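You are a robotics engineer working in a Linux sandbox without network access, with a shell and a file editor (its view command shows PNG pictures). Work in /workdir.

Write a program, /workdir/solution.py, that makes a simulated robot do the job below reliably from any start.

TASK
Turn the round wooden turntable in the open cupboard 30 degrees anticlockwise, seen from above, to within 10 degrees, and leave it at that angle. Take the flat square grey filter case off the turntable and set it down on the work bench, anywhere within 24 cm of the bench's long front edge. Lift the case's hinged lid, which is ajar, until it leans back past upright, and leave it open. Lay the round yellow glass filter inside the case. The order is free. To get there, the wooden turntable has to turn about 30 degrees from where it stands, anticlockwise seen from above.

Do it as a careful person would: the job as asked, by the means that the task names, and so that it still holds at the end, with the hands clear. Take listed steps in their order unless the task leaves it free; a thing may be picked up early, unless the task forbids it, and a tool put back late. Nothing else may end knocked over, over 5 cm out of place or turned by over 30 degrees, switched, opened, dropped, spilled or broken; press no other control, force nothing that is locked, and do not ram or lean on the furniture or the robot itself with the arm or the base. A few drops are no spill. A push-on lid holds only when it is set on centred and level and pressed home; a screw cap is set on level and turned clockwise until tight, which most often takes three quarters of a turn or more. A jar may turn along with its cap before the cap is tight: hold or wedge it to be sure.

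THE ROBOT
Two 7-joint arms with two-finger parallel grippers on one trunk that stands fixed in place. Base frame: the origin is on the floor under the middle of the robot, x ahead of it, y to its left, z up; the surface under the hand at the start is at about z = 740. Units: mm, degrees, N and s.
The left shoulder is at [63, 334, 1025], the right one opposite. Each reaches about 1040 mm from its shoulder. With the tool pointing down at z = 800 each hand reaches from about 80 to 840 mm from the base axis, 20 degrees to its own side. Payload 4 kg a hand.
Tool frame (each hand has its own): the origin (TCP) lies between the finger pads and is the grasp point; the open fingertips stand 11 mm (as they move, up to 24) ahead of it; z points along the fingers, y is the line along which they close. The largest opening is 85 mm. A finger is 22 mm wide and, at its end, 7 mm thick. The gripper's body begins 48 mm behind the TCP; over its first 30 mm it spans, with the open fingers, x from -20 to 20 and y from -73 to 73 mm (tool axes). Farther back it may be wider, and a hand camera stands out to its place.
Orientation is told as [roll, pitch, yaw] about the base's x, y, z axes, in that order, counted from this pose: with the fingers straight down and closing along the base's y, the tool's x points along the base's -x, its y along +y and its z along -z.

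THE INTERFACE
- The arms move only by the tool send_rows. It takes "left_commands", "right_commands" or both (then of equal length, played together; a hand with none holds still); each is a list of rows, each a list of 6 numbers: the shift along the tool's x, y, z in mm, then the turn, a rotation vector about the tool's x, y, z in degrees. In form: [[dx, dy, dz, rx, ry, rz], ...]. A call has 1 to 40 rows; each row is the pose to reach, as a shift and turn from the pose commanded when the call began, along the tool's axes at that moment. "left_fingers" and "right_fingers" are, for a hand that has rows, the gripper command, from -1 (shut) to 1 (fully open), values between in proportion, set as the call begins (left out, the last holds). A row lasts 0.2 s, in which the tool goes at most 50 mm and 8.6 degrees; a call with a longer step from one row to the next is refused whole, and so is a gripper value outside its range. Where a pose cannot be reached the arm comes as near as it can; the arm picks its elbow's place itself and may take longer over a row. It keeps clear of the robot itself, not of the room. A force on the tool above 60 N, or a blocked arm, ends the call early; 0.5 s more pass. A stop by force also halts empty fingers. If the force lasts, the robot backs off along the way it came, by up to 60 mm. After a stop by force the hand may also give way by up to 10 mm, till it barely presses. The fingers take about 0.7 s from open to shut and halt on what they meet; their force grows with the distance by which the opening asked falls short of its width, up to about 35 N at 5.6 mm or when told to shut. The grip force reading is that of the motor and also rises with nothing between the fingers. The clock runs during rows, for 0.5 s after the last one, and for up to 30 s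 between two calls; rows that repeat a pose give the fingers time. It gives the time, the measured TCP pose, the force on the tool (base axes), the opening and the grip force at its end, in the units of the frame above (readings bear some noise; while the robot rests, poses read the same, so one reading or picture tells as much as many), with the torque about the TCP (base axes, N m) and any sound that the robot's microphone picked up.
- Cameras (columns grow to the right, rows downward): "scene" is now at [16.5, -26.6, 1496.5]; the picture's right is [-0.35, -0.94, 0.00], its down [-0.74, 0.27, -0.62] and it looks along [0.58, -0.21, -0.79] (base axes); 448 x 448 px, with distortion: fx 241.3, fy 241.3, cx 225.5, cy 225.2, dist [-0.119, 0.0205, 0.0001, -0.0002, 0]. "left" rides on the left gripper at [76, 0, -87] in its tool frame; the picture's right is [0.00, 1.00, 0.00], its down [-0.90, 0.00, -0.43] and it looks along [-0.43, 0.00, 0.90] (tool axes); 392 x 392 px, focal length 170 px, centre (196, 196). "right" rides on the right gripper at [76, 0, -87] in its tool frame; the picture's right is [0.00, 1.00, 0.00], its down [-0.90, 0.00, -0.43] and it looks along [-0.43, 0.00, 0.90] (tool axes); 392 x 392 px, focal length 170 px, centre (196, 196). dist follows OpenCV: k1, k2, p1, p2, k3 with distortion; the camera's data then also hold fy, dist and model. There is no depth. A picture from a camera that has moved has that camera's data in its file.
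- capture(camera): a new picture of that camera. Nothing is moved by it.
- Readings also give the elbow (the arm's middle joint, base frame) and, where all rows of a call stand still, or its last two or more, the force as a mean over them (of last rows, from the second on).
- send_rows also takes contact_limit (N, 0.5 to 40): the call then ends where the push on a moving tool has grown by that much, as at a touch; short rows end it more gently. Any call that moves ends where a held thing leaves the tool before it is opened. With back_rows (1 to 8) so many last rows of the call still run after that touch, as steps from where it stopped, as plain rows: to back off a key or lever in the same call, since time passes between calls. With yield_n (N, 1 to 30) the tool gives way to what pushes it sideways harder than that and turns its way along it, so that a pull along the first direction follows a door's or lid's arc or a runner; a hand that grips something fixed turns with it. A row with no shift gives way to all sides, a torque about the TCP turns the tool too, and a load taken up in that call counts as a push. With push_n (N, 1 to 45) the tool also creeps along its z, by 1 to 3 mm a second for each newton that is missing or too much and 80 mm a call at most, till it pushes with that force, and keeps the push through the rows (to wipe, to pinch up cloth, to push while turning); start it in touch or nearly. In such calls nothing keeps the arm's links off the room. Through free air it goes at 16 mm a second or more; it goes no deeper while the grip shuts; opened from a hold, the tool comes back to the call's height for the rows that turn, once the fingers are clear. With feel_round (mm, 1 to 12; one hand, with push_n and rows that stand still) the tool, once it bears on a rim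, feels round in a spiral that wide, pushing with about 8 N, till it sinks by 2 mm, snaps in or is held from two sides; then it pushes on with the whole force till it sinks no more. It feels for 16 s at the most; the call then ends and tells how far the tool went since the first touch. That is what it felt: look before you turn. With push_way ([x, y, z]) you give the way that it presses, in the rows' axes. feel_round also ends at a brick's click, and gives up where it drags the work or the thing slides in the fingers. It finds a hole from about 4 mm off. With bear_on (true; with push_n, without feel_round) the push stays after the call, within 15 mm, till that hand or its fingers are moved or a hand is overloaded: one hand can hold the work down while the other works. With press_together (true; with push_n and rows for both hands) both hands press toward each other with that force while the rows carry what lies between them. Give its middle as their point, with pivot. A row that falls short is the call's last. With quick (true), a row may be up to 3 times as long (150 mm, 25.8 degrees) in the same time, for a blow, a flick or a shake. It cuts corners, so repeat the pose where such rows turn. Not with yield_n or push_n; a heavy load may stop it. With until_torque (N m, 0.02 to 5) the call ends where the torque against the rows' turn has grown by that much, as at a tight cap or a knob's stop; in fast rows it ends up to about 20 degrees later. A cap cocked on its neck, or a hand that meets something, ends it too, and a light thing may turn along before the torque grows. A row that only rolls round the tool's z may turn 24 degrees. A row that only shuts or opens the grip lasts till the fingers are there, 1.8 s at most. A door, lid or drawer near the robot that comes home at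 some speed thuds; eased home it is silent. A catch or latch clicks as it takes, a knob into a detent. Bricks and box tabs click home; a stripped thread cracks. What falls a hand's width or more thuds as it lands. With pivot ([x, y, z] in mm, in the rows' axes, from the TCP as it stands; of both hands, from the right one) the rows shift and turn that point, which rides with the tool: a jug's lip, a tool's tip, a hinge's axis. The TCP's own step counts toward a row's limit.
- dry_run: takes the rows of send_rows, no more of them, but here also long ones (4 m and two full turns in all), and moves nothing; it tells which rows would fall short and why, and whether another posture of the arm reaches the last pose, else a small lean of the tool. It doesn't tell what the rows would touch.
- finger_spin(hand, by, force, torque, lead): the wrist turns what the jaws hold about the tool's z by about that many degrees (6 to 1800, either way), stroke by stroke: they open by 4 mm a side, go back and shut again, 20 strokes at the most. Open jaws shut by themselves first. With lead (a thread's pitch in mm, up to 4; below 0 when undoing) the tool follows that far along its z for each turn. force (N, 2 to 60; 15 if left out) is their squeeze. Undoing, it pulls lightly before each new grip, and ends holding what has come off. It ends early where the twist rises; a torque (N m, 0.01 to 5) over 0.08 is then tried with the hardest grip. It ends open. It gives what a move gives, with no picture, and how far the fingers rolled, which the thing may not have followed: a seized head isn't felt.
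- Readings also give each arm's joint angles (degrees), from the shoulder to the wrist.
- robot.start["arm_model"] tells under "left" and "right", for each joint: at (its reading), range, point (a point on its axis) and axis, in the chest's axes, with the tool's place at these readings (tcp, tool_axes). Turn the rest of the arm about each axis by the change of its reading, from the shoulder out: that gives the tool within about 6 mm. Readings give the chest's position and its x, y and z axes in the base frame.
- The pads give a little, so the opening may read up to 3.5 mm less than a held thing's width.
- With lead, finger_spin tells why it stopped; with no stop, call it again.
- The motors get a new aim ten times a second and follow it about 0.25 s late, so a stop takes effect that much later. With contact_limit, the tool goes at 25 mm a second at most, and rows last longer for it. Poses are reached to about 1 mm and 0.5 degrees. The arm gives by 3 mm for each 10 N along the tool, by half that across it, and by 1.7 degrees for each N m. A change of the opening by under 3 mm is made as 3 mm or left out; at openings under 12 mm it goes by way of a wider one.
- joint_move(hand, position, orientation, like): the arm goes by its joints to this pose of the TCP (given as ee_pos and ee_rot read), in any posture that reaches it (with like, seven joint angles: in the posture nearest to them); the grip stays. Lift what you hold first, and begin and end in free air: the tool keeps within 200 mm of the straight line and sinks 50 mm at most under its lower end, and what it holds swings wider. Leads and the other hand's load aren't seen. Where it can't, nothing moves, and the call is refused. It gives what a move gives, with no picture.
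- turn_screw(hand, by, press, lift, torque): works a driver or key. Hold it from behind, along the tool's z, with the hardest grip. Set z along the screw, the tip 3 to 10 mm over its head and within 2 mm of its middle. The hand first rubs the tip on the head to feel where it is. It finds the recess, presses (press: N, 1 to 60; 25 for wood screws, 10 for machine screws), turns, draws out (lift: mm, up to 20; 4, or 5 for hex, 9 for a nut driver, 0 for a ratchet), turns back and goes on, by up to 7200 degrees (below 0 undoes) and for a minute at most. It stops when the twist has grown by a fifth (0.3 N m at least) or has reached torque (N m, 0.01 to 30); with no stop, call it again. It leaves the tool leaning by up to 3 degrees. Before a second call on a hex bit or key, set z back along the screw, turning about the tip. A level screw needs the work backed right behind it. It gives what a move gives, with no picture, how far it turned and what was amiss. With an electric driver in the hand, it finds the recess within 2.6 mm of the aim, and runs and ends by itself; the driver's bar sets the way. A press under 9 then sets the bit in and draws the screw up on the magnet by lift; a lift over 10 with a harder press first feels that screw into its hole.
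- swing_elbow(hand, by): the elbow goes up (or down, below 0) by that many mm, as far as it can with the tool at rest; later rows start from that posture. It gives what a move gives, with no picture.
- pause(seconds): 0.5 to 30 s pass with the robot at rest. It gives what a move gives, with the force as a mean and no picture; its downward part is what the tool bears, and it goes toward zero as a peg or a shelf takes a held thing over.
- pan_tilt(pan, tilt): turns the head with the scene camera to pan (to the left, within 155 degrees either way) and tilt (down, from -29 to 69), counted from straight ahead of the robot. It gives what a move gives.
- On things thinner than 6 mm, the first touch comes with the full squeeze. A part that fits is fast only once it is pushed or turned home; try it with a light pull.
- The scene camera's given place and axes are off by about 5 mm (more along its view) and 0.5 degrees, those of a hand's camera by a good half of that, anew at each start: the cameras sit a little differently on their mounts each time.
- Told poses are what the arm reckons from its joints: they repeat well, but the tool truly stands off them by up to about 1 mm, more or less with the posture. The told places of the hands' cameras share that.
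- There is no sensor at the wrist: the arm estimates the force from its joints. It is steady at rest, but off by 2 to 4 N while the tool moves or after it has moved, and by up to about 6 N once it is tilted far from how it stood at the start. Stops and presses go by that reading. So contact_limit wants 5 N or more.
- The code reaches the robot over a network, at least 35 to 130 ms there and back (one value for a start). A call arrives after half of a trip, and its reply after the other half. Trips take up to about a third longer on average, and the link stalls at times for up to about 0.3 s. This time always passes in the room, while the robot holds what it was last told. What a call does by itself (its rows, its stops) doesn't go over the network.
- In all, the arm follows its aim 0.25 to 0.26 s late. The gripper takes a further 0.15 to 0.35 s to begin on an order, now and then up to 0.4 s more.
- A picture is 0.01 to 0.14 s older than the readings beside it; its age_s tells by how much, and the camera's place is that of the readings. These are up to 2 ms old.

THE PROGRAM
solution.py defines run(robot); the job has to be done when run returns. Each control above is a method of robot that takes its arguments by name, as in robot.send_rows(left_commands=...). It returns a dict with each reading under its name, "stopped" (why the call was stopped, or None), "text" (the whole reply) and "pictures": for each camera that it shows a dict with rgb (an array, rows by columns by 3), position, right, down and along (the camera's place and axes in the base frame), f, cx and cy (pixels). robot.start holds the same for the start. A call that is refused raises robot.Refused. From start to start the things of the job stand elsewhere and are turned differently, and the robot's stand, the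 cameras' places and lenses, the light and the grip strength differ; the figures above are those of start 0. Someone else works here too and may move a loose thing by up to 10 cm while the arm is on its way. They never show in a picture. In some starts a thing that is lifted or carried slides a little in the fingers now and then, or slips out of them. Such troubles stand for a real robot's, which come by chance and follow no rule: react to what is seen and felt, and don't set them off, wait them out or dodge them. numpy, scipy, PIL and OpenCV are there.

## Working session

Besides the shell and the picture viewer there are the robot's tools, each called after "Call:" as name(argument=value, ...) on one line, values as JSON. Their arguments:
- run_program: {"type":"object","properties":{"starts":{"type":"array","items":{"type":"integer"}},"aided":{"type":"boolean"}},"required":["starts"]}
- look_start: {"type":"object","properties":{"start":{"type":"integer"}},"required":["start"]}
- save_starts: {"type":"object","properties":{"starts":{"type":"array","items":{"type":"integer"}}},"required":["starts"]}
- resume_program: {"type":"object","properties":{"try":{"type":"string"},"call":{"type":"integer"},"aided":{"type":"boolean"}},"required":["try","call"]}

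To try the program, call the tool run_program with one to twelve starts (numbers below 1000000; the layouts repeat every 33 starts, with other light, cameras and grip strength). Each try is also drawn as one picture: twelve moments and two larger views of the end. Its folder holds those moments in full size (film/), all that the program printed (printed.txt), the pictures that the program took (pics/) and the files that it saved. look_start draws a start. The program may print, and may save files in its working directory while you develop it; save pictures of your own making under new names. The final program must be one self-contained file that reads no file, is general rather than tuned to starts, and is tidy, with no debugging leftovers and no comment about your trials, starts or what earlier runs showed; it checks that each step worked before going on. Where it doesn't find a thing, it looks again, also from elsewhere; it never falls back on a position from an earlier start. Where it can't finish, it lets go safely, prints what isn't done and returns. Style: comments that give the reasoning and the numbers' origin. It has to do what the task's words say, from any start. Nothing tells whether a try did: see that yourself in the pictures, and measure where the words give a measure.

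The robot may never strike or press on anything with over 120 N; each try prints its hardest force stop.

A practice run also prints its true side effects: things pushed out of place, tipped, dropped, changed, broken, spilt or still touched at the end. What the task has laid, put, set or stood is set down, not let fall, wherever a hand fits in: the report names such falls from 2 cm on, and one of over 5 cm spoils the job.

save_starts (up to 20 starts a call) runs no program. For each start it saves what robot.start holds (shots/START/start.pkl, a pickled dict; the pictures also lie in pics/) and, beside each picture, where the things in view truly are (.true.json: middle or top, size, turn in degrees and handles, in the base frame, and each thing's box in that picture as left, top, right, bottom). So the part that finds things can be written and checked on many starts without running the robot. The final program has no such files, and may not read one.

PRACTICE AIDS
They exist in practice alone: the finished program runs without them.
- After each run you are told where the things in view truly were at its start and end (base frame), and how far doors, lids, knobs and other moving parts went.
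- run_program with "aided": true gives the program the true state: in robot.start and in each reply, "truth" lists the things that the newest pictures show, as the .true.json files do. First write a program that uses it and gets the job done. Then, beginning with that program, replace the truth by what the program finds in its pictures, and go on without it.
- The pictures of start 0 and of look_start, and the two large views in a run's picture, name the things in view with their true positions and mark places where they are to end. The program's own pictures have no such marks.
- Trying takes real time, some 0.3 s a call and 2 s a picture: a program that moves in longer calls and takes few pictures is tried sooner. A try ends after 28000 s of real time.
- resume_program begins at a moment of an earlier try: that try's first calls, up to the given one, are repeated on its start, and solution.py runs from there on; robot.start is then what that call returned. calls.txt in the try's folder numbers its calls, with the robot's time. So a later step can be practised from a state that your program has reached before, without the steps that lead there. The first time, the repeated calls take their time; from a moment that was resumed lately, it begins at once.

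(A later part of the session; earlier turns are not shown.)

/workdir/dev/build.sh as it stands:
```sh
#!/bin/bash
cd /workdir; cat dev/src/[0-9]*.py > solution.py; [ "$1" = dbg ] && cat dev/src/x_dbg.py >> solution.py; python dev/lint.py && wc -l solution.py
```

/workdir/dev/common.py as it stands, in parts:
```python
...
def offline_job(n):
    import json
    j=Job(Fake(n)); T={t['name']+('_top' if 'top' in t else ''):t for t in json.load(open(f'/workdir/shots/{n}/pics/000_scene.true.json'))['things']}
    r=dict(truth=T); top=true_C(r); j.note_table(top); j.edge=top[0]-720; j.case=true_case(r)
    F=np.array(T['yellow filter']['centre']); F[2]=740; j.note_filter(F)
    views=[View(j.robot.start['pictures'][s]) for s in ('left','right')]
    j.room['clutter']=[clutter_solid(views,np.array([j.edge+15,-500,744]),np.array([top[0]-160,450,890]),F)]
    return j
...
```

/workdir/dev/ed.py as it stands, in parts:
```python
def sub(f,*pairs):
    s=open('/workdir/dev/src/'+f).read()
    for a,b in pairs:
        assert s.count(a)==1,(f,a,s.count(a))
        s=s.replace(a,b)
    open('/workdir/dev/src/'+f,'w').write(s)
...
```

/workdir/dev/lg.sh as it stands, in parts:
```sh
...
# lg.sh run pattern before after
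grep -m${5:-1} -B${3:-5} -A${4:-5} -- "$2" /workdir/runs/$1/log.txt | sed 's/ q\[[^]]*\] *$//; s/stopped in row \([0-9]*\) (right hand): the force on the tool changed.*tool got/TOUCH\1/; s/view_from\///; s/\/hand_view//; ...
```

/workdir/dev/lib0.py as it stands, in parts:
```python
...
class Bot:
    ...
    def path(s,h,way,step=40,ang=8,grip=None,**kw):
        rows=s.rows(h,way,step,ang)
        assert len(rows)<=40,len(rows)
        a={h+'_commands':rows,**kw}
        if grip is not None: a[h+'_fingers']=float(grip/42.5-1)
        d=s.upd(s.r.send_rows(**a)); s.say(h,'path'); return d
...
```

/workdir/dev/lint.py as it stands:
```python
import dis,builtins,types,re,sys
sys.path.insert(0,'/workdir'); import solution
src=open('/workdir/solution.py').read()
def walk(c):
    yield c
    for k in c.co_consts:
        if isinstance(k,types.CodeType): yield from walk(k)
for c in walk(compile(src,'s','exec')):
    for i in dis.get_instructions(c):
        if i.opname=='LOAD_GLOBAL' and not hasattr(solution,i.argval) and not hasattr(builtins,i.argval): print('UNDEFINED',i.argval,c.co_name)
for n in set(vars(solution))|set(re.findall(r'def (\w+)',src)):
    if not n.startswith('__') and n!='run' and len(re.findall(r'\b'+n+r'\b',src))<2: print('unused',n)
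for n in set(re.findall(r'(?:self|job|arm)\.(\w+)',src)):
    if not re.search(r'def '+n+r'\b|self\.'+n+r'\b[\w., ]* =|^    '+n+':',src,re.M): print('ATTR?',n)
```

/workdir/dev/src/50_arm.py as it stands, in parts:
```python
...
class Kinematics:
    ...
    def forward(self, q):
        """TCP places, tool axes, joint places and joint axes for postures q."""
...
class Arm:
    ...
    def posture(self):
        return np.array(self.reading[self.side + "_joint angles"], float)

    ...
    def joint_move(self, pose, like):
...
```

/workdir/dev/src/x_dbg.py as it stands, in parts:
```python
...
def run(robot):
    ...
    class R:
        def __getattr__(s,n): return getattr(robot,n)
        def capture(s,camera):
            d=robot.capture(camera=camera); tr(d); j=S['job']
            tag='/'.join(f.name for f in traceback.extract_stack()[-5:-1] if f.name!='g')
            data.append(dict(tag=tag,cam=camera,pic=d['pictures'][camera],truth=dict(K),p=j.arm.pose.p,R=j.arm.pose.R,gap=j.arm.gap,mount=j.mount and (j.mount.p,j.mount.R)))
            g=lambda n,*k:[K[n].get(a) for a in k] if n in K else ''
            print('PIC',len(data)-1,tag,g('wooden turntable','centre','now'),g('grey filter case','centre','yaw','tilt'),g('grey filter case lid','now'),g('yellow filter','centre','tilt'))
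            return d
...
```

```bash
cd /workdir && cat dev/src/20_vision.py dev/src/30_things.py dev/src/35_bench.py; cat dev/common.py dev/ed.py
```

```text
# ---------------------------------------------------------------------------------------
# Pictures, and fitting outlines to them
# ---------------------------------------------------------------------------------------

def blurred(image, sigma):
    return cv2.GaussianBlur(image, (0, 0), sigma)


class View:
    """A picture with its camera, which stands as told unless a better pose is given."""

    def __init__(self, picture, pose=None):
        self.rgb = np.asarray(picture["rgb"], np.float32)
        axes = np.column_stack([picture["right"], picture["down"], picture["along"]])
        self.pose = pose or Pose(np.array(picture["position"], float), spin(spin_vector(axes)))
        self.focal = np.array([picture["f"], picture.get("fy", picture["f"])])
        self.centre = np.array([picture["cx"], picture["cy"]]) - 0.5    # counted from pixel middles
        self.bend = picture.get("dist", (0.0, 0.0))[:2]
        # The colour gradient's structure tensor. Dividing by the contrast round about lets
        # a faint clean edge count nearly as much as a strong one, and wood grain less.
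        level = blurred(self.rgb, 0.6)
        du, dv = (cv2.Sobel(level, cv2.CV_32F, a, 1 - a, scale=1 / 8) for a in (1, 0))
        tensor = np.stack([du * du, du * dv, dv * dv], axis=-1).mean(axis=2)
        usual = blurred(np.sqrt(tensor[..., 0] + tensor[..., 2]) + 0.02 * level.mean(axis=2), 4.0) + 0.8
        self.tensor = tensor / usual[..., None] ** 2
        # About 0 on grey and black things, 0.2 on the bench and 0.5 on the turntable.
        self.warmth = (level[..., 0] - level[..., 2]) / (level[..., 0] + level[..., 2] + 20)

    def project(self, points):
        inside = self.pose.local(points)
        flat = inside[..., :2] / np.maximum(inside[..., 2:], 1e-3)
        r2 = np.minimum((flat ** 2).sum(axis=-1, keepdims=True), 3.0)
        return self.centre + self.focal * flat * (1 + self.bend[0] * r2 + self.bend[1] * r2 ** 2)

    def covers(self, points):
        pixels = self.project(points)
        return ((pixels > 1) & (pixels < len(self.rgb) - 2)).all(axis=-1)

    def sample(self, image, points):
        """An image's values where a 2-D array of points shows; 0 outside the picture."""
        pixels = np.clip(self.project(points), -9, 9999).astype(np.float32)
        return cv2.remap(image, pixels, None, cv2.INTER_LINEAR)

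    def edge_strength(self, points, directions, blur=0.0):
        """How well the picture has an edge at each point that runs in the given direction."""
        du, dv = np.moveaxis(unit(self.project(points + directions) - self.project(points)), -1, 0)
        uu, uv, vv = np.moveaxis(self.sample(blurred(self.tensor, blur) if blur else self.tensor, points), -1, 0)
        along = np.maximum(uu * du * du + 2 * uv * du * dv + vv * dv * dv, 0)
        return np.sqrt(np.maximum(uu + vv - along, 0)) - np.sqrt(along)


def maximise(score, start, spread, rounds=14, crowd=150):
    """Climb a score of many parameter sets at once by the cross-entropy method."""
    random = np.random.default_rng(0)
    best, shape = np.array(start, float), np.diag(np.square(spread))
    for _ in range(rounds):
        trials = random.multivariate_normal(best, shape, crowd)
        trials[0] = best
        elite = trials[np.argsort(score(trials))[-crowd // 10:]]
        shape = 0.3 * shape + 0.7 * (elite - best).T @ (elite - best) / len(elite)
        best = elite.mean(axis=0)
    return best, float(score(best[None])[0])


def strokes(corners, spacing):
    """Points along a chain of straight lines, each with its direction: shape (n, 2, 3)."""
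    corners = np.asarray(corners, float)
    rows = []
    for a, b in zip(corners, corners[1:]):
        count = max(int(round(norm(b - a) / spacing)), 1)
        rows += [(a + (b - a) * (k + 0.5) / count, unit(b - a)) for k in range(count)]
    return np.array(rows)


def oblong(x0, x1, half_width, z, spacing):
    return strokes([(x0, -half_width, z), (x1, -half_width, z), (x1, half_width, z),
                    (x0, half_width, z), (x0, -half_width, z)], spacing)


def grid(xs, ys, z):
    x, y = np.meshgrid(xs, ys, indexing="ij")
    return np.stack([x, y, np.full(x.shape, float(z))], axis=-1)


# ---------------------------------------------------------------------------------------
# Finding things
# ---------------------------------------------------------------------------------------

def camera_mount(view, tool):
    """The hand camera's pose in the tool's frame, from where it sees the open pads.

    The told place is some millimetres out, which is more than the fingers have to spare
    beside the tray's wall. Also gives how well the pads' outline fitted.
    """
    tip, root, half = tip_lead(FULL_GAP), tip_lead(FULL_GAP) - 35.4, 10.4   # as the pads show
    outline = []
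    for side in (-1, 1):
        face, rubber, back = side * (FULL_GAP / 2 + np.array([0, 1.9, 7.3]))
        outline += [strokes([(half, rubber, tip), (half, rubber, root)], 2.5),
                    strokes([(half, back, tip), (half, back, root)], 2.5),
                    strokes([(half, face, tip), (-half, face, tip), (-half, face, root)], 2.5),
                    strokes([(half, face, tip), (half, back, tip)], 1.2),
                    strokes([(half, rubber, root), (half, back, root)], 1.0)]
    outline = np.concatenate(outline)
    seen = view.pose.inverse() @ tool
    points, directions = seen.place(outline[:, 0]), outline[:, 1] @ tool.R.T

    def score(x, blur=0.0):     # x: shift along the camera's axes, roll about its view
        moved = points @ spin(x[:, 3:] * UP).transpose(0, 2, 1) + x[:, None, :3]
        return view.edge_strength(view.pose.place(moved), directions, blur).mean(axis=1)

    rough, _ = maximise(lambda x: score(x, 1.5), np.zeros(4), [4, 4, 4, 0.1], rounds=8, crowd=1000)
    x, fit = maximise(score, rough, [0.6, 0.6, 0.6, 0.3])
    return (Pose(x[:3], spin(x[3] * UP)) @ seen).inverse(), fit


def hidden(points, eye, low, high):
    """Which points a box hides from the eye; all in the box's frame."""
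    toward = eye - points + 1e-9
    a, b = (np.add(low, 0.2) - points) / toward, (np.subtract(high, 0.2) - points) / toward
    return np.maximum(np.minimum(a, b).max(axis=-1), 0) < np.maximum(a, b).min(axis=-1)


def case_outline(case, view, spacing):
    """The case's edges that a view shows.

    Gives points with directions (in the tray's or the lid's frame), which of them belong to
    the lid, and their shares of the outline's length in the picture. The sizes are those
    that show in pictures: the rim is too thin for two edges and counts as one.
    """
    outer, rim, front, top, under = 46.8, 45.2, 94.3, 1.75, -1.25
    tray = np.r_[oblong(-rim, rim, rim, TRAY_HIGH, spacing), oblong(-outer, outer, outer, 0, spacing)]
    label = oblong(30.0, 61.3, 34.4, top, spacing)
    tab = strokes([(front, -11.5, top), (102, -11.5, top), (102, 11.5, top), (front, 11.5, top)], spacing)
    outline = np.r_[tray, oblong(-0.5, front, outer, top, spacing),
                    oblong(-0.5, front, outer, under, spacing), label, tab]
    on_lid = np.arange(len(outline)) >= len(tray)
    blocks = [(case.lid_pose, (-0.5, -outer, under), (front, outer, top)),
              (case.pose, (-outer, -outer, 0), (outer, outer, WALL))]
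    blocks += [(case.pose @ upright([0, 0, 0], side), (rim, -outer, 0), (outer, outer, TRAY_HIGH))
               for side in (0, 90, 180, 270)]
    (points,), (directions,) = place_outline(outline, on_lid, case, np.zeros((1, 7)))
    shown = ~np.any([hidden(frame.local(points), frame.local(view.pose.p), *corners)
                     for frame, *corners in blocks], axis=0)
    outline, on_lid, points, directions = outline[shown], on_lid[shown], points[shown], directions[shown]
    # Edges that fall on each other in the picture, as those of a lid seen edge-on, count once.
    pixels = view.project(points) @ [1, 1j]
    pieces = spacing * (view.project(points + directions) @ [1, 1j] - pixels) + 1e-6
    apart = (pixels[:, None] - pixels) / pieces         # along and across each piece, in its lengths
    overlap = np.maximum(1 - np.abs(apart.real), 0) * np.exp(-(apart.imag * np.abs(pieces) / 1.7) ** 2)
    length = np.abs(pieces) / overlap.sum(axis=1)
    pictured = length * view.covers(points)             # up to 40 % may lie outside the picture
    return outline, on_lid, pictured / max(pictured.sum(), 0.6 * length.sum())


def place_outline(outline, on_lid, case, changes):
    """An outline in the base frame for many changes of the case (shift, turn, lid angle)."""
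    tray = spin(changes[:, 3:6]) @ case.pose.R
    lid = tray @ spin(-(case.lid + changes[:, 6:]) * Y)
    flat = outline.reshape(-1, 3)
    both = np.where(np.repeat(on_lid, 2)[:, None], flat @ lid.transpose(0, 2, 1), flat @ tray.transpose(0, 2, 1))
    origin = (case.pose.p + changes[:, :3])[:, None] + on_lid[:, None] * (tray @ HINGE)[:, None]
    return both[:, ::2] + origin, both[:, 1::2]


def fit_case(view, case, reach=3.0, tilt=0.0):
    """The case's pose near a guess (some `reach` mm, `tilt` degrees off), and how well it fits."""
    lift = reach if tilt else 0.0       # a level case stays on what it stands on
    spread = np.array([reach, reach, lift, tilt, tilt, reach, reach]) + 1e-6
    for blur, spacing, share in ((1.2, 7.0, 1.0), (0.0, 3.5, 0.3)):
        outline, on_lid, weight = case_outline(case, view, spacing)

        def score(changes, cap=np.inf):
            strength = view.edge_strength(*place_outline(outline, on_lid, case, changes), blur)
            return np.minimum(strength, cap) @ weight

        x, _ = maximise(score, np.zeros(7), share * spread, rounds=12, crowd=200)
        fit = score(x[None], cap=1.0)[0]    # a few strong edges must not make up for missing ones
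        case = Case(Pose(case.pose.p + x[:3], spin(x[3:6]) @ case.pose.R), case.lid + x[6])
    return case, fit


def search_case(view, places, lids, expected=None):
    """The best fit of the case as expected, or standing at one of the places and facing any way."""
    middle, guesses = places.mean(axis=0), []
    shifts = (places - middle)[:, None]
    wood = max(np.percentile(view.sample(view.warmth, places[None]), 70), 0.1)
    grey = np.clip(3 - 3.5 * view.warmth / wood, 0, 1)
    border = oblong(-38, 38, 38, 0, 25)[:, 0]       # clear of the edges, and of a filter in the tray

    def greyness(case, shifts):
        points = np.r_[case.pose.place(border + WALL * UP), case.lid_pose.place(border + TRAY_HALF * X)]
        return view.sample(grey, points + shifts).mean(axis=1)

    for facing, lid in itertools.product(range(0, 360, 8), lids):
        case = Case(upright(middle, facing), lid)
        outline, on_lid, weight = case_outline(case, view, 20.0)
        points, directions = place_outline(outline, on_lid, case, np.zeros((1, 7)))
        score = (np.minimum(view.edge_strength(points + shifts, directions, 1.2), 1.0) @ weight
                 + 0.4 * greyness(case, shifts))
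        guesses.append((Case(upright(places[score.argmax()], facing), lid), score.max()))
    guesses = [case for case, _ in sorted(guesses, key=itemgetter(1))[-8:]] + [expected]
    found = []
    for case, fit in (fit_case(view, guess, 4.0) for guess in guesses if guess):
        possible = norm(places - case.pose.p).min() < 12 and -5 < case.lid < 130
        # Edges round bare wood are no case, however well they fit.
        found.append((case, possible * fit * min(1, 0.4 + greyness(case, np.zeros((1, 1, 3)))[0])))
    return max(found, key=itemgetter(1))


def fit_turntable(view, guess, reach):
    """The middle of the turntable's top near a guess, and how well its outline fits."""
    around, rounding = np.arange(0, 360, 3.0), 2.0
    core = guess + (TABLE_RADIUS - rounding) * heading(around) - TABLE_THICK / 2 * UP
    directions = heading(around + 90)
    # The outline is where lines of sight graze the rounded rim: on top behind, below in front.
    outward = unit(np.cross(core - view.pose.p, directions))
    rim = core + rounding * outward + (TABLE_THICK / 2 - rounding) * np.sign(outward) * UP

    def score(x, blur=0.0):
        points = rim + np.c_[x, 0 * x[:, 0]][:, None]
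        within, without = (view.sample(view.warmth, points + out * heading(around)) for out in (-8, 8))
        return (view.edge_strength(points, directions, blur) + 3 * np.minimum(within - without, 0.25)).mean(axis=1)

    rough, _ = maximise(lambda x: score(x, 1.0), [0, 0], [reach, reach], rounds=6, crowd=1000)
    x, fit = maximise(score, rough, [1.5, 1.5], rounds=8)
    return guess + [*x, 0], fit


def find_turntable(view):
    """The turntable anywhere at its height: a disc of its size, warmer in colour than all else."""
    places = grid(np.arange(400, 1300, 10), np.arange(-800, 800, 10), BENCH_Z + TABLE_OVER_BENCH)
    wood = np.clip(view.sample(view.warmth, places) - 0.35, 0, 0.15)
    disc = cv2.getStructuringElement(cv2.MORPH_ELLIPSE, (33, 33)).astype(np.float32)
    return fit_turntable(view, places.reshape(-1, 3)[cv2.filter2D(wood, -1, disc).argmax()], 35)


def grain_direction(view, top, case=None):
    """The azimuth in which the turntable's grain runs, which tells how far it has turned."""
    steps = np.arange(-150.0, 150.0, 1.5)
    places = top + grid(steps, steps, 0)
    wood = np.log(view.sample(view.rgb[..., :2].sum(axis=2), places) + 20)
    bare = norm(places - top) < 140
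    for frame, half, high in ((case.pose, 55, 20), (case.lid_pose @ upright([48, 0, 0], 0), 60, 5)) if case else ():
        bare &= ~hidden(frame.local(places), frame.local(view.pose.p), (-half, -half, -5), (half, half, high))
    streaks = np.clip(wood - blurred(wood, 5), -0.1, 0.1)[bare]
    # Summed along the right direction the streaks add up; along any other they cancel.
    azimuths = np.arange(0, 180, 0.5)
    across = (places - top)[bare] @ heading(azimuths + 90).T
    power = [(np.bincount(((row + 150) / 2).astype(int), streaks) ** 2).sum() for row in across.T]
    power = ndimage.gaussian_filter1d(power, 1.5, mode="wrap")
    return azimuths[power.argmax()], power.max() / np.median(power)


def find_filter(view, near, reach):
    """Where the filter lies within reach of a place, at that place's height.

    Also gives the match, up to 1, with a yellow disc that has nothing yellow round it.
    """
    cell = max(1.0, reach / 150)
    steps, span = np.arange(-reach - 40, reach + 40, cell), np.arange(-(38 // cell), 38 // cell + 1) * cell
    places = near + grid(steps, steps, 0)
    _, green, blue = np.moveaxis(blurred(view.rgb, 0.8), -1, 0)
    yellow = (green - blue) / (green + blue + 10)       # bench 0.1 to 0.2, glass over 0.5
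    yellow = view.sample(np.clip((yellow - 0.25) / 0.15, 0, 1), places)
    radius = norm(grid(span, span, 0))
    glass, round_it = radius < GLASS_RADIUS, (radius >= GLASS_RADIUS) & (radius < 38)
    match = cv2.filter2D(yellow, -1, glass / glass.sum() - round_it / round_it.sum())
    return places.reshape(-1, 3)[blurred(match, 2).argmax()], float(match.max())


def find_bench_edge(view):
    """The x of the bench's front edge: the farthest strong line across the robot's front.

    Planks' joints are faint, and all else that runs this way lies lower, so it seems nearer.
    """
    xs = np.arange(100.0, 420.0, 2.0)
    line = view.edge_strength(grid(xs, np.arange(-300, 300, 5), BENCH_Z), Y).mean(axis=1)
    strong = np.flatnonzero(line > max(0.5 * line.max(), 0.7))
    return xs[strong[-1]] if len(strong) else None


def bare_bench(view, places):
    """Which places have the bench's wood behind them; shadows on it keep its hue."""
    front = grid(np.arange(250, 450, 10), np.arange(-300, 300, 10), BENCH_Z)
    warm, light = blurred(view.warmth, 0.8), blurred(view.rgb.mean(axis=2), 1.0)
    wood = ((warm > 0.4 * np.median(view.sample(warm, front)))
            & (light > 0.3 * np.median(view.sample(light, front))))
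    # Shiny things mirror the wood in streaks; shrinking the wood by 3 pixels wipes those out.
    return view.sample(ndimage.binary_erosion(wood, iterations=3).astype(np.float32), places) > 0.5


import time,pickle,glob,sys,os
for _f in sorted(glob.glob('/workdir/dev/src/[0-9]*.py')): exec(compile(open(_f).read(),_f,'exec'))
from PIL import Image,ImageDraw
np.set_printoptions(precision=2,suppress=True,linewidth=200)
def records(pat='0*',tags=None):
    for f in sorted(glob.glob(f'/workdir/runs/{pat}/data.pkl')):
        for r in pickle.load(open(f,'rb')):
            r['run']=f.split('/')[-2]
            if tags is None or r['tag'] in tags: yield r
def true_case(r):
    K=r['truth']; return Case(upright(np.array(K['grey filter case_top']['top'])-3*UP,K['grey filter case']['yaw']-90),K['grey filter case lid']['now'])
def true_C(r): return np.array(r['truth']['wooden turntable']['centre'])+10*UP
def crop(view,pts,size=600,pad=15,marks=None,text='',gain=1.0):
    px=view.project(pts); lo=px.min(0)-pad; hi=px.max(0)+pad; c=(lo+hi)/2; h=(hi-lo).max()/2; s=size/(2*h)
    M=np.array([[s,0,size/2-s*c[0]],[0,s,size/2-s*c[1]]])
    im=Image.fromarray(np.clip(gain*cv2.warpAffine(view.rgb,M,(size,size),flags=cv2.INTER_CUBIC),0,255).astype(np.uint8)); d=ImageDraw.Draw(im)
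    if marks is not None:
        for u,v in view.project(marks)*s+M[:,2]: d.ellipse([u-1,v-1,u+1,v+1],fill=(0,255,0))
    d.text((3,3),text,fill=(0,255,255)); return im
def sheet(ims,cols,out='/workdir/v/a.png'):
    w,h=max(i.width for i in ims),max(i.height for i in ims); W=Image.new('RGB',(w*cols,h*-(-len(ims)//cols)))
    for k,i in enumerate(ims): W.paste(i,(w*(k%cols),h*(k//cols)))
    W.save(out)
_M={}
def view_of(r):
    if r['cam']!='right': return View(r['pic'])
    if r['run'] not in _M:
        d='/workdir/runs/'+r['run']+'/mount.pkl'
        if not os.path.exists(d):
            c=next(records(r['run'],['calib'])); m=camera_mount(View(c['pic']),Pose(c['p'],c['R']))[0]; pickle.dump((m.p,m.R),open(d,'wb'))
        _M[r['run']]=Pose(*pickle.load(open(d,'rb')))
    return View(r['pic'],Pose(r['p'],r['R'])@_M[r['run']])
_old_view_of=view_of
def view_of(r):
    if r['cam']=='right' and 'mount' in r: return View(r['pic'],r['mount'] and Pose(r['p'],r['R'])@Pose(*r['mount']))
    return _old_view_of(r)
class Fake:
    def __init__(s,n): s.start=pickle.load(open(f'/workdir/shots/{n}/start.pkl','rb'))
def offline_job(n):
    import json
    j=Job(Fake(n)); T={t['name']+('_top' if 'top' in t else ''):t for t in json.load(open(f'/workdir/shots/{n}/pics/000_scene.true.json'))['things']}
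    r=dict(truth=T); top=true_C(r); j.note_table(top); j.edge=top[0]-720; j.case=true_case(r)
    F=np.array(T['yellow filter']['centre']); F[2]=740; j.note_filter(F)
    views=[View(j.robot.start['pictures'][s]) for s in ('left','right')]
    j.room['clutter']=[clutter_solid(views,np.array([j.edge+15,-500,744]),np.array([top[0]-160,450,890]),F)]
    return j
def explain(j,plan,touching=(),load=NO_LOAD):
    kin=j.arm.kinematics; q=plan.posture[None]
    for pose in [plan.way[0]]+subdivided(plan.way,40,15):
        q,miss,ag=kin.toward(q,pose,5); balls=np.r_[HAND_BALLS]
        d={n:j.room.distance(pose.place(balls[:,:3]),[n])-balls[:,3] for n in j.room}; n=min(d,key=lambda n:d[n].min())
        print(pose.p.round(),q[0].round(),'ag',ag.round(3),'clear',j.arm.clearance(q,plan.gap,touching,load).round(),n,d[n].argmin(),d[n].min().round())
def sub(f,*pairs):
    s=open('/workdir/dev/src/'+f).read()
    for a,b in pairs:
        assert s.count(a)==1,(f,a,s.count(a))
        s=s.replace(a,b)
    open('/workdir/dev/src/'+f,'w').write(s)
def cut(f,a,b,new):
    s=open('/workdir/dev/src/'+f).read(); i=s.index(a); j=s.index(b,i+1) if b else len(s)
    open('/workdir/dev/src/'+f,'w').write(s[:i]+new+s[j:])
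```

```bash
cd /workdir && grep -n -B6 -A3 -m2 'no way' runs/017_start40/log.txt | cut -c1-260; echo; tail -25 runs/017_start40/calls.txt | cut -c1-330
```

```text
19-  [5] grain_direction 17.50 59.78 
20-  [5] look_at_table True turned 0.0
21-  [5] plan Plan([ 601.9 -201.8 1030.8] z[ 0.8 -0.2 -0.5] q[ 16.  22. -24. 120. -79. -52.  49.] sp36) 
22-  [5] handy_angle 30.00 
23-  [5] plan Plan([ 670.7 -207.8  973. ] z[ 1.  -0.3 -0. ] q[ 40.  52.  10. 121. -49. -79.  90.] sp22) 
24-  [5] feel None t27.2 [ 659.7 -226.3 1073.2] gap 45.1 F[-2.2, -2.6, 0.7] q[145. -26. 114. 117. -67. -40.  71.] 
25:setting the case on the bench: it found no way there; nothing moved
26-  [5] plan Plan([ 655.5 -221.4 1073. ] z[ 0.9  0.  -0.5] q[146. -26. 114. 118. -67. -41.  70.] sp43) 
27-  [5] feel None t31.3 [ 602.3 -245.3 1310.6] gap 85.1 F[-1.6, -5.1, 1.2] q[ 99.  -0.  68. 118. -62. -53.  78.] 
28-  [5] travel None t33.9 [ 655.5 -221.1 1073.2] gap 85.1 F[0.4, -1.7, 0.8] q[146. -27. 113. 118. -68. -42.  71.] 
--
32-  [9] grain_direction 17.50 57.47 
33-  [9] look_at_table True turned 0.0
34-  [9] plan Plan([ 601.9 -201.6 1030.8] z[ 0.8 -0.2 -0.5] q[ 23.  21. -15. 120. -80. -49.  48.] sp36) 
35-  [9] handy_angle 30.00 
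36-  [9] plan Plan([ 671.3 -208.7  973. ] z[ 1.  -0.3 -0. ] q[ 38.  52.   7. 121. -49. -81.  92.] sp23) 
37-  [9] feel None t39.2 [ 655.2 -221.5 1073. ] gap 45.1 F[-0.5, -2.1, -0.6] q[146. -27. 112. 118. -68. -42.  71.] 
38:setting the case on the bench: it found no way there; nothing moved
39-  [9] plan Plan([ 656.1 -222.4 1073. ] z[ 0.9  0.  -0.5] q[146. -26. 114. 117. -67. -40.  70.] sp43) 
40-  [9] feel None t43.3 [ 598.1 -243.  1314. ] gap 85.1 F[-1.1, -3.4, 4.5] q[106.  -0.  74. 119. -61. -55.  77.] 
41-  [9] travel None t45.9 [ 655.7 -222.1 1073. ] gap 85.1 F[-2.0, -0.9, 1.6] q[146. -27. 113. 118. -67. -41.  70.] 

37 90.5 s joint_move
38 91.9 s send_rows
39 94.7 s joint_move
40 94.7 s capture
41 99.6 s send_rows
42 102.2 s joint_move
43 103.7 s send_rows
44 106.4 s joint_move
45 106.4 s capture
46 111.6 s send_rows
47 114.4 s joint_move
48 125.1 s joint_move
49 132.4 s joint_move
50 136.2 s send_rows
51 137.5 s send_rows
52 140.1 s send_rows
53 141.9 s send_rows
54 143.5 s send_rows
55 144.9 s send_rows
56 147.9 s joint_move
57 149.3 s joint_move
58 152.3 s joint_move
59 152.4 s capture
60 159.9 s joint_move
61 162.5 s joint_move
```

```bash
cd /workdir && sed 's/view_from\///; s/\/hand_view//; s/  */ /g; s/ F\[[^]]*\]//; s/ None / /' runs/017_start48/log.txt | grep -v 'fit_turntable\|grain_dir\|camera_mount\|find_bench' | cut -c1-170 | awk 'NR>8' | head -150
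```

```text
 [1] travel t25.6 [ 647.8 -168. 1073.3] gap 85.1 q[-15. 27. -58. 112. -73. -47. 70.] 
PIC 2 look_at_table 
 [4] search_case Case([ 856. -118.9 983. ] f-162.0 l24.8) 0.74 
 [5] look_at_table True turned 0.0
 [5] plan Plan([ 632.6 -208.4 1030.8] z[ 0.6 0.7 -0.5] q[-17. 26. -8. 110. -87. 46. 127.] sp27) 
 [5] handy_angle 30.00 
 [5] plan Plan([ 673. -157.9 973. ] z[ 1. -0.3 -0. ] q[ 34. 53. -7. 115. -53. -87. 103.] sp21) 
 [5] feel t30.9 [ 647.7 -167.8 1073.1] gap 45.1 q[-15. 27. -57. 112. -73. -47. 70.] 
 [5] travel t35.0 [ 672.9 -157.6 973.4] gap 45.1 q[ 36. 53. -4. 115. -53. -85. 102.] 
 [5] feel t38.8 [ 745.9 -177.9 972.6] gap 45.1 q[ 31. 55. -0. 105. -48. -76. 105.] 
 [5] feel t40.7 [ 745.6 -177.7 972.4] gap 21.1 q[ 31. 55. -0. 105. -48. -76. 105.] 
 [5] feel t43.4 [ 759.8 -258.8 972.3] gap 21.1 q[ 5. 53. 10. 115. 16. -80. 79.] 
 [5] feel t44.8 [ 760.6 -260.3 972.7] gap 44.8 q[ 5. 53. 10. 115. 16. -80. 79.] 
 [5] feel t46.5 [ 688.3 -280.4 972.9] gap 44.8 q[ 3. 52. 11. 129. 19. -92. 82.] 
 [5] plan Plan([ 657.8 -171.5 1073. ] z[ 0.9 0. -0.5] q[-15. 27. -56. 111. -73. -45. 70.] sp56) 
 [5] feel t48.1 [ 688.5 -280.4 972.7] gap 84.8 q[ 3. 52. 11. 128. 19. -92. 82.] 
 [5] travel t55.4 [ 657.5 -171.2 1072.9] gap 84.8 q[-12. 26. -51. 112. -73. -43. 68.] 
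PIC 3 look_at_table 
 [9] search_case Case([ 827.2 -153.5 983. ] f-132.6 l24.7) 0.90 
 [9] look_at_table True turned 29.5
 [9] plan Plan([ 631.8 -206.1 1030.8] z[ 0.6 0.6 -0.5] q[ 0. 25. 15. 111. -92. 55. 127.] sp27) 
 [9] plan Plan([ 361.5 -235.3 836. ] z[-0. -0.9 -0.5] q[ 41. 55. -14. 101. -139. -87. 8.] sp18) 
 [9] plan Plan([ 347. -163.6 826.1] z[-0. -0.9 -0.4] q[ 41. 66. -28. 87. -137. -104. -90.] sp14) 
 [9] plan_setting Case([ 316. -270. 740.] f90.0 l24.7) Plan([ 361.5 -235.3 836. ] z[-0. -0.9 -0.5] q[ 41. 55. -14. 101. -139. -87. 8.] sp18) 
 [9] feel t61.4 [ 657.5 -171.5 1072.7] gap 13.6 q[-12. 26. -51. 112. -73. -43. 68.] 
 [9] travel t67.9 [ 631.8 -206. 1031.3] gap 13.6 q[ -0. 25. 14. 111. -92. 54. 127.] 
 [9] feel t69.8 [ 717.3 -205.9 1029.9] gap 13.6 q[ -0. 34. 14. 95. -89. 54. 118.] 
PIC 4 take_case/confirm_case 
 [9] confirm_case Case([ 827.4 -152.4 983. ] f-132.7 l25.0) 
 [9] feel t72.5 [ 743.5 -175.7 1031.3] gap 13.6 q[ 3. 36. 13. 90. -88. 51. 113.] 
PIC 5 take_case/confirm_case 
 [10] confirm_case Case([ 827.1 -152.4 983. ] f-133.0 l25.1) 
 [10] feel t75.6 [ 769.7 -146.6 1008.8] gap 13.6 q[ 5. 40. 12. 86. -90. 47. 113.] 
PIC 6 take_case/confirm_case 
 [10] confirm_case Case([ 827.3 -152.1 983. ] f-133.1 l25.1) 
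 [10] feel t77.5 [ 769.8 -147.4 1009.1] gap 2.9 q[ 5. 40. 12. 87. -91. 47. 114.] 
 [10] feel t78.7 [ 770. -147.6 1023.7] gap 2.9 q[ 6. 39. 12. 86. -89. 48. 111.] 
 [10] feel t81.1 [ 599.4 -146.6 1025.6] gap 2.9 q[ 7. 21. 12. 119. -101. 47. 133.] 
 [10] plan Plan([ 361.5 -235.3 836. ] z[-0. -0.9 -0.5] q[ 46. 55. -7. 101. -142. -84. 12.] sp18) 
 [11] feel stopped in row 10 (right hand): the force on the tool changed by as much as was asked; the commanded pose now lies on the row's line, as far along as t105.0 [5
 [11] feel stopped in row 3 (right hand): the force on the tool changed by as much as was asked; the commanded pose now lies on the row's line, as far along as t t106.1 [
 [11] feel stopped in row 3 (right hand): the force on the tool changed by as much as was asked; the commanded pose now lies on the row's line, as far along as t t107.3 [
 [11] lower 47.12 
 [11] feel t108.5 [588.2 -57.8 799.3] gap 14.1 q[ 63. 70. 50. 130. -167. 72. 149.] 
 [11] feel t110.2 [529.1 -88.2 834.2] gap 14.1 q[ 66. 68. 56. 144. -164. 83. 148.] 
setting the case on the bench: it found no way there; nothing moved
 [11] plan Plan([ 613.7 -176.3 829.4] z[ 0.2 0.6 -0.8] q[ 19. 51. 37. 98. -81. 68. 133.] sp47) 
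 [11] feel t112.0 [529.4 -88.2 834. ] gap 85.1 q[ 66. 68. 56. 143. -164. 83. 148.] 
 [11] travel t118.8 [ 613.6 -176.2 829.8] gap 85.1 q[ 17. 50. 34. 98. -80. 66. 133.] 
PIC 7 fetch_case/find_case 
 [15] search_case Case([646.5 -69. 740. ] f-152.9 l39.0) 0.74 
 [15] plan Plan([ 566.3 -161.2 817.8] z[ 0.8 0.4 -0.5] q[-16. 62. -35. 138. 5. -68. 36.] sp2) 
 [15] plan Plan([ 270.5 -235.3 836. ] z[-0. -0.9 -0.5] q[ 48. 54. -18. 111. -145. -83. -3.] sp18) 
 [15] plan Plan([ 347. -185.9 862. ] z[-0. -0.8 -0.6] q[ 25. 58. -48. 98. 49. 101. 84.] sp18) 
 [15] plan_setting Case([ 316. -270. 740.] f90.0 l39.0) Plan([ 270.5 -235.3 836. ] z[-0. -0.9 -0.5] q[ 48. 54. -18. 111. -145. -83. -3.] sp18) 
 [15] feel t125.0 [ 613.3 -176.2 829.7] gap 14.1 q[ 17. 50. 34. 98. -80. 66. 133.] 
 [16] travel t142.8 [ 566.4 -162. 817.6] gap 14.1 q[-15. 61. -33. 138. 5. -68. 34.] 
 [16] feel t143.8 [ 566.5 -160.3 788.2] gap 14.1 q[-14. 67. -31. 137. 8. -72. 35.] 
PIC 8 take_case/confirm_case 
 [16] feel t145.1 [ 566.4 -160.3 788.1] gap 14.1 q[-14. 66. -31. 137. 8. -72. 35.] 
 [16] feel t146.7 [ 528.3 -179.9 811.6] gap 14.1 q[-24. 70. -42. 145. 5. -76. 48.] 
setting the case on the bench: the case is no longer where it was
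 [16] plan Plan([ 597.9 -160.9 829.4] z[ 0.3 0.6 -0.8] q[ 11. 43. 18. 107. 97. -47. -48.] sp45) 
 [16] feel t148.4 [ 528.4 -179.9 811.3] gap 85.1 q[-24. 70. -41. 145. 5. -76. 48.] 
 [16] travel t156.0 [ 597.9 -161.5 828.3] gap 85.1 q[ 10. 43. 17. 107. 97. -47. -48.] 
PIC 9 fetch_case/find_case 
 [20] search_case Case([ 662.1 -149. 740. ] f-146.1 l39.4) 0.72 
 [20] plan Plan([ 593.3 -250. 817.8] z[ 0.7 0.5 -0.5] q[-19. 53. -7. 130. 44. -59. 7.] sp17) 
 [20] plan Plan([ 270.5 -235.3 836. ] z[-0. -0.9 -0.5] q[ 52. 53. -12. 111. -148. -80. 1.] sp18) 
 [21] plan Plan([ 347. -186.5 862.8] z[-0. -0.8 -0.6] q[ 24. 58. -49. 99. 49. 101. 84.] sp18) 
 [21] plan_setting Case([ 316. -270. 740.] f90.0 l39.4) Plan([ 270.5 -235.3 836. ] z[-0. -0.9 -0.5] q[ 52. 53. -12. 111. -148. -80. 1.] sp18) 
 [21] feel t162.4 [ 598.4 -161.2 829. ] gap 14.1 q[ 10. 43. 17. 107. 97. -47. -48.] 
 [21] travel t166.9 [ 593.1 -249.8 817.7] gap 14.1 q[-19. 53. -8. 130. 44. -59. 8.] 
 [21] feel t167.9 [ 593.1 -250.6 787.1] gap 14.1 q[-19. 58. -7. 129. 43. -62. 11.] 
PIC 10 take_case/confirm_case 
 [21] confirm_case Case([ 663.6 -147. 740. ] f-146.9 l34.4) 
 [21] feel t170.7 [ 626.7 -224.6 788.4] gap 14.1 q[-15. 58. -10. 124. 38. -58. 9.] 
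PIC 11 take_case/confirm_case 
 [21] confirm_case Case([ 664.3 -145.9 740. ] f-146.7 l34.4) 
 [21] feel t173.8 [ 660.6 -203.7 766. ] gap 14.1 q[-11. 62. -10. 118. 36. -54. 8.] 
PIC 12 take_case/confirm_case 
 [21] confirm_case Case([ 663.9 -145. 740. ] f-146.5 l34.5) 
 [21] feel t175.7 [ 660.3 -203.8 766. ] gap 2.9 q[-11. 62. -10. 118. 36. -54. 8.] 
 [21] feel t176.9 [ 659.8 -203.8 781.1] gap 2.9 q[-11. 59. -11. 118. 36. -53. 7.] 
 [21] feel t178.1 [ 660.7 -204.4 841. ] gap 2.9 q[-13. 50. -13. 120. 38. -46. 2.] 
 [21] plan Plan([ 270.5 -235.3 836. ] z[-0. -0.9 -0.5] q[ 44. 55. -24. 111. -143. -86. -7.] sp18) 
 [22] feel t181.5 [ 583.6 -221.6 924.3] gap 14.1 q[ -7. 31. -9. 137. 25. -47. 12.] 
 [22] feel t184.7 [ 535.7 -244.5 818.1] gap 14.1 q[-35. 65. -39. 145. 11. -66. 60.] 
setting the case on the bench: stopped (right hand): the held thing left the tool; the commanded pose is now the measured one
 [22] plan Plan([ 549.7 -265.2 829.4] z[ 0.3 0.6 -0.8] q[-11. 41. 7. 111. 111. -48. -40.] sp44) 
 [22] feel t186.4 [ 535.4 -244.8 817.9] gap 85.1 q[-35. 65. -39. 145. 11. -66. 60.] 
 [22] travel t195.2 [ 550.1 -265. 829.8] gap 85.1 q[-11. 41. 7. 111. 111. -48. -41.] 
PIC 13 fetch_case/find_case 
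 [27] search_case Case([ 628.9 -263.3 740. ] f-134.1 l35.4) 0.66 
 [27] plan Plan([ 517.3 -313. 817.8] z[ 0.6 0.6 -0.5] q[-32. 52. 2. 130. 78. -63. 2.] sp18) 
 [27] plan Plan([ 361.5 -235.3 836. ] z[-0. -0.9 -0.5] q[ 76. 61. 42. 102. 9. 70. -134.] sp18) 
 [27] plan Plan([ 347. -179.5 853.6] z[-0. -0.8 -0.6] q[ 30. 59. -42. 96. -133. -101. -95.] sp18) 
 [27] plan_setting Case([ 316. -270. 740.] f90.0 l35.4) Plan([ 361.5 -235.3 836. ] z[-0. -0.9 -0.5] q[ 76. 61. 42. 102. 9. 70. -134.] sp18) 
 [27] feel t202.2 [ 550.1 -265.1 829.7] gap 14.4 q[-11. 41. 7. 111. 111. -48. -41.] 
 [27] travel t205.2 [ 516.9 -313.2 817.3] gap 14.4 q[-34. 52. -0. 130. 79. -61. 2.] 
 [27] feel t206.2 [ 518.2 -313.2 788.2] gap 14.4 q[-34. 58. -0. 129. 76. -62. 7.] 
PIC 14 take_case/confirm_case 
 [27] confirm_case Case([ 629.2 -264.6 740. ] f-133.5 l35.6) 
 [27] feel t209.0 [ 545.3 -286. 788.1] gap 14.4 q[-29. 58. -3. 126. 72. -60. 5.] 
PIC 15 take_case/confirm_case 
 [28] confirm_case Case([ 629.5 -263.7 740. ] f-133.8 l35.2) 
 [28] feel t212.1 [ 572.2 -257.5 765.4] gap 14.4 q[-25. 61. -5. 122. 66. -58. 6.] 
PIC 16 take_case/confirm_case 
 [28] confirm_case Case([ 630.6 -262.3 740. ] f-133.3 l34.5) 
 [28] feel t213.8 [ 572.3 -258.1 765.7] gap 2.9 q[-24. 61. -4. 122. 66. -59. 5.] 
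 [28] feel t215.1 [ 572.4 -257.8 780.9] gap 2.9 q[-24. 58. -5. 123. 67. -58. 3.] 
 [28] feel t216.3 [ 571.5 -257.8 840.8] gap 2.9 q[-26. 49. -6. 125. 70. -54. -5.] 
 [28] plan Plan([ 361.5 -235.3 836. ] z[-0. -0.9 -0.5] q[ 45. 55. -9. 101. -141. -85. 11.] sp18) 
 [29] travel t237.7 [ 361.2 -235.6 835.5] gap 2.9 q[ 44. 55. -10. 101. -141. -85. 10.] 
 [29] feel stopped in row 19 (right hand): the force on the tool changed by as much as was asked; the commanded pose now lies on the row's line, as far along as t242.3 [ 
 [29] lower -0.47 
 [29] feel t243.5 [ 361.6 -234.6 765.6] gap 14.1 q[ 44. 64. -9. 98. -140. -80. 6.] 
 [29] feel t245.2 [ 361.1 -168.8 802.1] gap 14.1 q[ 48. 62. -11. 88. -144. -91. 10.] 
 [29] plan Plan([ 375.6 -184.9 829.4] z[-0.4 -0.5 -0.8] q[ 15. 56. -37. 88. -147. -90. -9.] sp37) 
 [29] feel t246.9 [ 361.4 -169.7 802.3] gap 85.1 q[ 48. 62. -11. 88. -144. -91. 10.] 
 [29] travel t249.2 [ 375.7 -184.9 829.4] gap 85.1 q[ 15. 56. -36. 88. -147. -90. -8.] 
PIC 17 fetch_case/find_case 
 [34] search_case Case([ 314.3 -268.9 740. ] f90.2 l34.9) 0.73 
 [34] plan Plan([ 657. -171.3 1073. ] z[ 0.9 0. -0.5] q[-15. 27. -56. 111. -73. -45. 70.] sp56) 
 [34] travel t259.4 [ 656.7 -171.3 1073. ] gap 85.1 q[-12. 26. -52. 111. -74. -43. 70.] 
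PIC 18 look_at_table 
 [34] look_at_table False turned 29.5
 [34] plan Plan([ 373.6 -183.6 829.4] z[-0.4 -0.5 -0.8] q[ 15. 56. -36. 88. -147. -89. -9.] sp38) 
 [34] travel t265.6 [ 373.6 -183.4 829.5] gap 85.1 q[ 16. 55. -36. 88. -148. -89. -8.] 
PIC 19 open_lid/find_case 
 [39] search_case Case([ 315.1 -268.8 740. ] f90.2 l34.9) 0.73 
 [39] plan Plan([ 345.8 -177.3 852.3] z[ 0. -0.8 -0.6] q[ 35. 56. -33. 96. -137. -97. -90.] sp17) 
 [39] feel t272.4 [ 373.7 -183.5 829.5] gap 24.0 q[ 16. 55. -36. 88. -148. -89. -8.] 
 [39] travel t279.1 [ 346. -177.2 852.2] gap 24.0 q[ 36. 56. -31. 96. -138. -96. -89.] 
PIC 20 open_lid/confirm_case 
 [40] confirm_case Case([ 317.2 -266.1 740. ] f89.6 l35.9) 
 [40] feel t283.4 [ 345.9 -239.4 809.8] gap 24.0 q[ 32. 57. -28. 106. -133. -85. -92.] 
 [40] feel t284.8 [ 345.8 -239.2 810. ] gap 4.0 q[ 32. 57. -28. 106. -133. -85. -92.] 
 [40] feel t291.0 [ 345.8 -362.1 838.6] gap 4.0 q[ -76. 51. -68. 125. -152. -43. -7.] 
 [40] feel t292.3 [ 346.3 -361.9 837.9] gap 24.0 q[ -76. 51. -68. 125. -152. -43. -8.] 
 [40] feel t293.9 [ 345.8 -396.6 905.1] gap 24.0 q[ -85. 47. -77. 117. -159. -58. -2.] 
 [40] plan Plan([ 374.5 -183.5 829.4] z[-0.4 -0.5 -0.8] q[ 15. 56. -38. 88. -146. -90. -9.] sp37) 
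 [40] feel t295.6 [ 345.9 -396.4 904.8] gap 85.1 q[ -85. 47. -77. 117. -159. -58. -2.] 
 [40] travel t303.4 [ 374.8 -183.7 829.7] gap 85.1 q[ 15. 56. -38. 88. -147. -90. -9.] 
PIC 21 open_lid/find_case 
 [44] search_case Case([ 314.2 -264.7 740. ] f89.8 l124.4) 0.74 
PIC 22 filter_inside/find_case 
 [48] search_case Case([ 314.2 -265.4 740. ] f89.9 l124.7) 0.74 
PIC 23 attempt/lay_filter/filter_inside 
 [48] find_filter [ 227.2 -352.4 743. ] 0.00 
```

```bash
cd /workdir && python - <<'E'
import sys; sys.path.insert(0,'dev')
from ed import *
sub('x_dbg.py',("        def capture(s,camera):","""        def joint_move(s,**k):
            a=S['job'].arm; t=a.reading['clock']
            try: d=robot.joint_move(**k)
            except robot.Refused as e:
                print('  [] JM REFUSED',np.round(k['position']),'from',a.posture.round(),'like',np.round(k['like'])); raise
            q=np.array(d['right_joint angles']); print('  [] JM',np.round(k['position']),'like',np.round(k['like']),'off',(q-k['like']).round(),'dt',round(d['clock']-t,1),'FAR' if np.abs(q-k['like']).max()>15 else '')
            return d
        def capture(s,camera):"""))
E
dev/build.sh dbg; cat > dev/u6.py <<'E'
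exec(open('/workdir/dev/common.py').read())
j=offline_job(7); kin=j.arm.kinematics
print(kin.low,kin.high)
for q in ([145,-26,114,117,-67,-40,71],[110,0,79,118,-61,-53,77],[75,26,45,120,-55,-66,84],[40,52,10,121,-49,-79,90]):
    p,R,J,_=kin.forward(np.array([q],float)); print(q,p.round(),'sh',J[0,1].round(),'elbow',J[0,3].round(),'wrist',J[0,5].round())
E
python dev/u6.py
```

```text
ATTR? pop
ATTR? get
1320 solution.py
[-175. -126. -175.    2. -175. -117. -175.] [175. 126. 175. 145. 175. 117. 175.]
[145, -26, 114, 117, -67, -40, 71] [[ 662. -234. 1078.]] sh [  63. -326. 1025.] elbow [ 215. -421. 1406.] wrist [ 392. -229. 1230.]
[110, 0, 79, 118, -61, -53, 77] [[ 603. -244. 1317.]] sh [  65. -328. 1025.] elbow [  68. -320. 1446.] wrist [ 303. -172. 1298.]
[75, 26, 45, 120, -55, -66, 84] [[ 616. -164. 1256.]] sh [  65. -331. 1025.] elbow [ 116. -150. 1401.] wrist [ 326.  -94. 1173.]
[40, 52, 10, 121, -49, -79, 90] [[ 672. -206.  972.]] sh [  64. -334. 1025.] elbow [ 318. -121. 1283.] wrist [ 372. -128.  973.]
```

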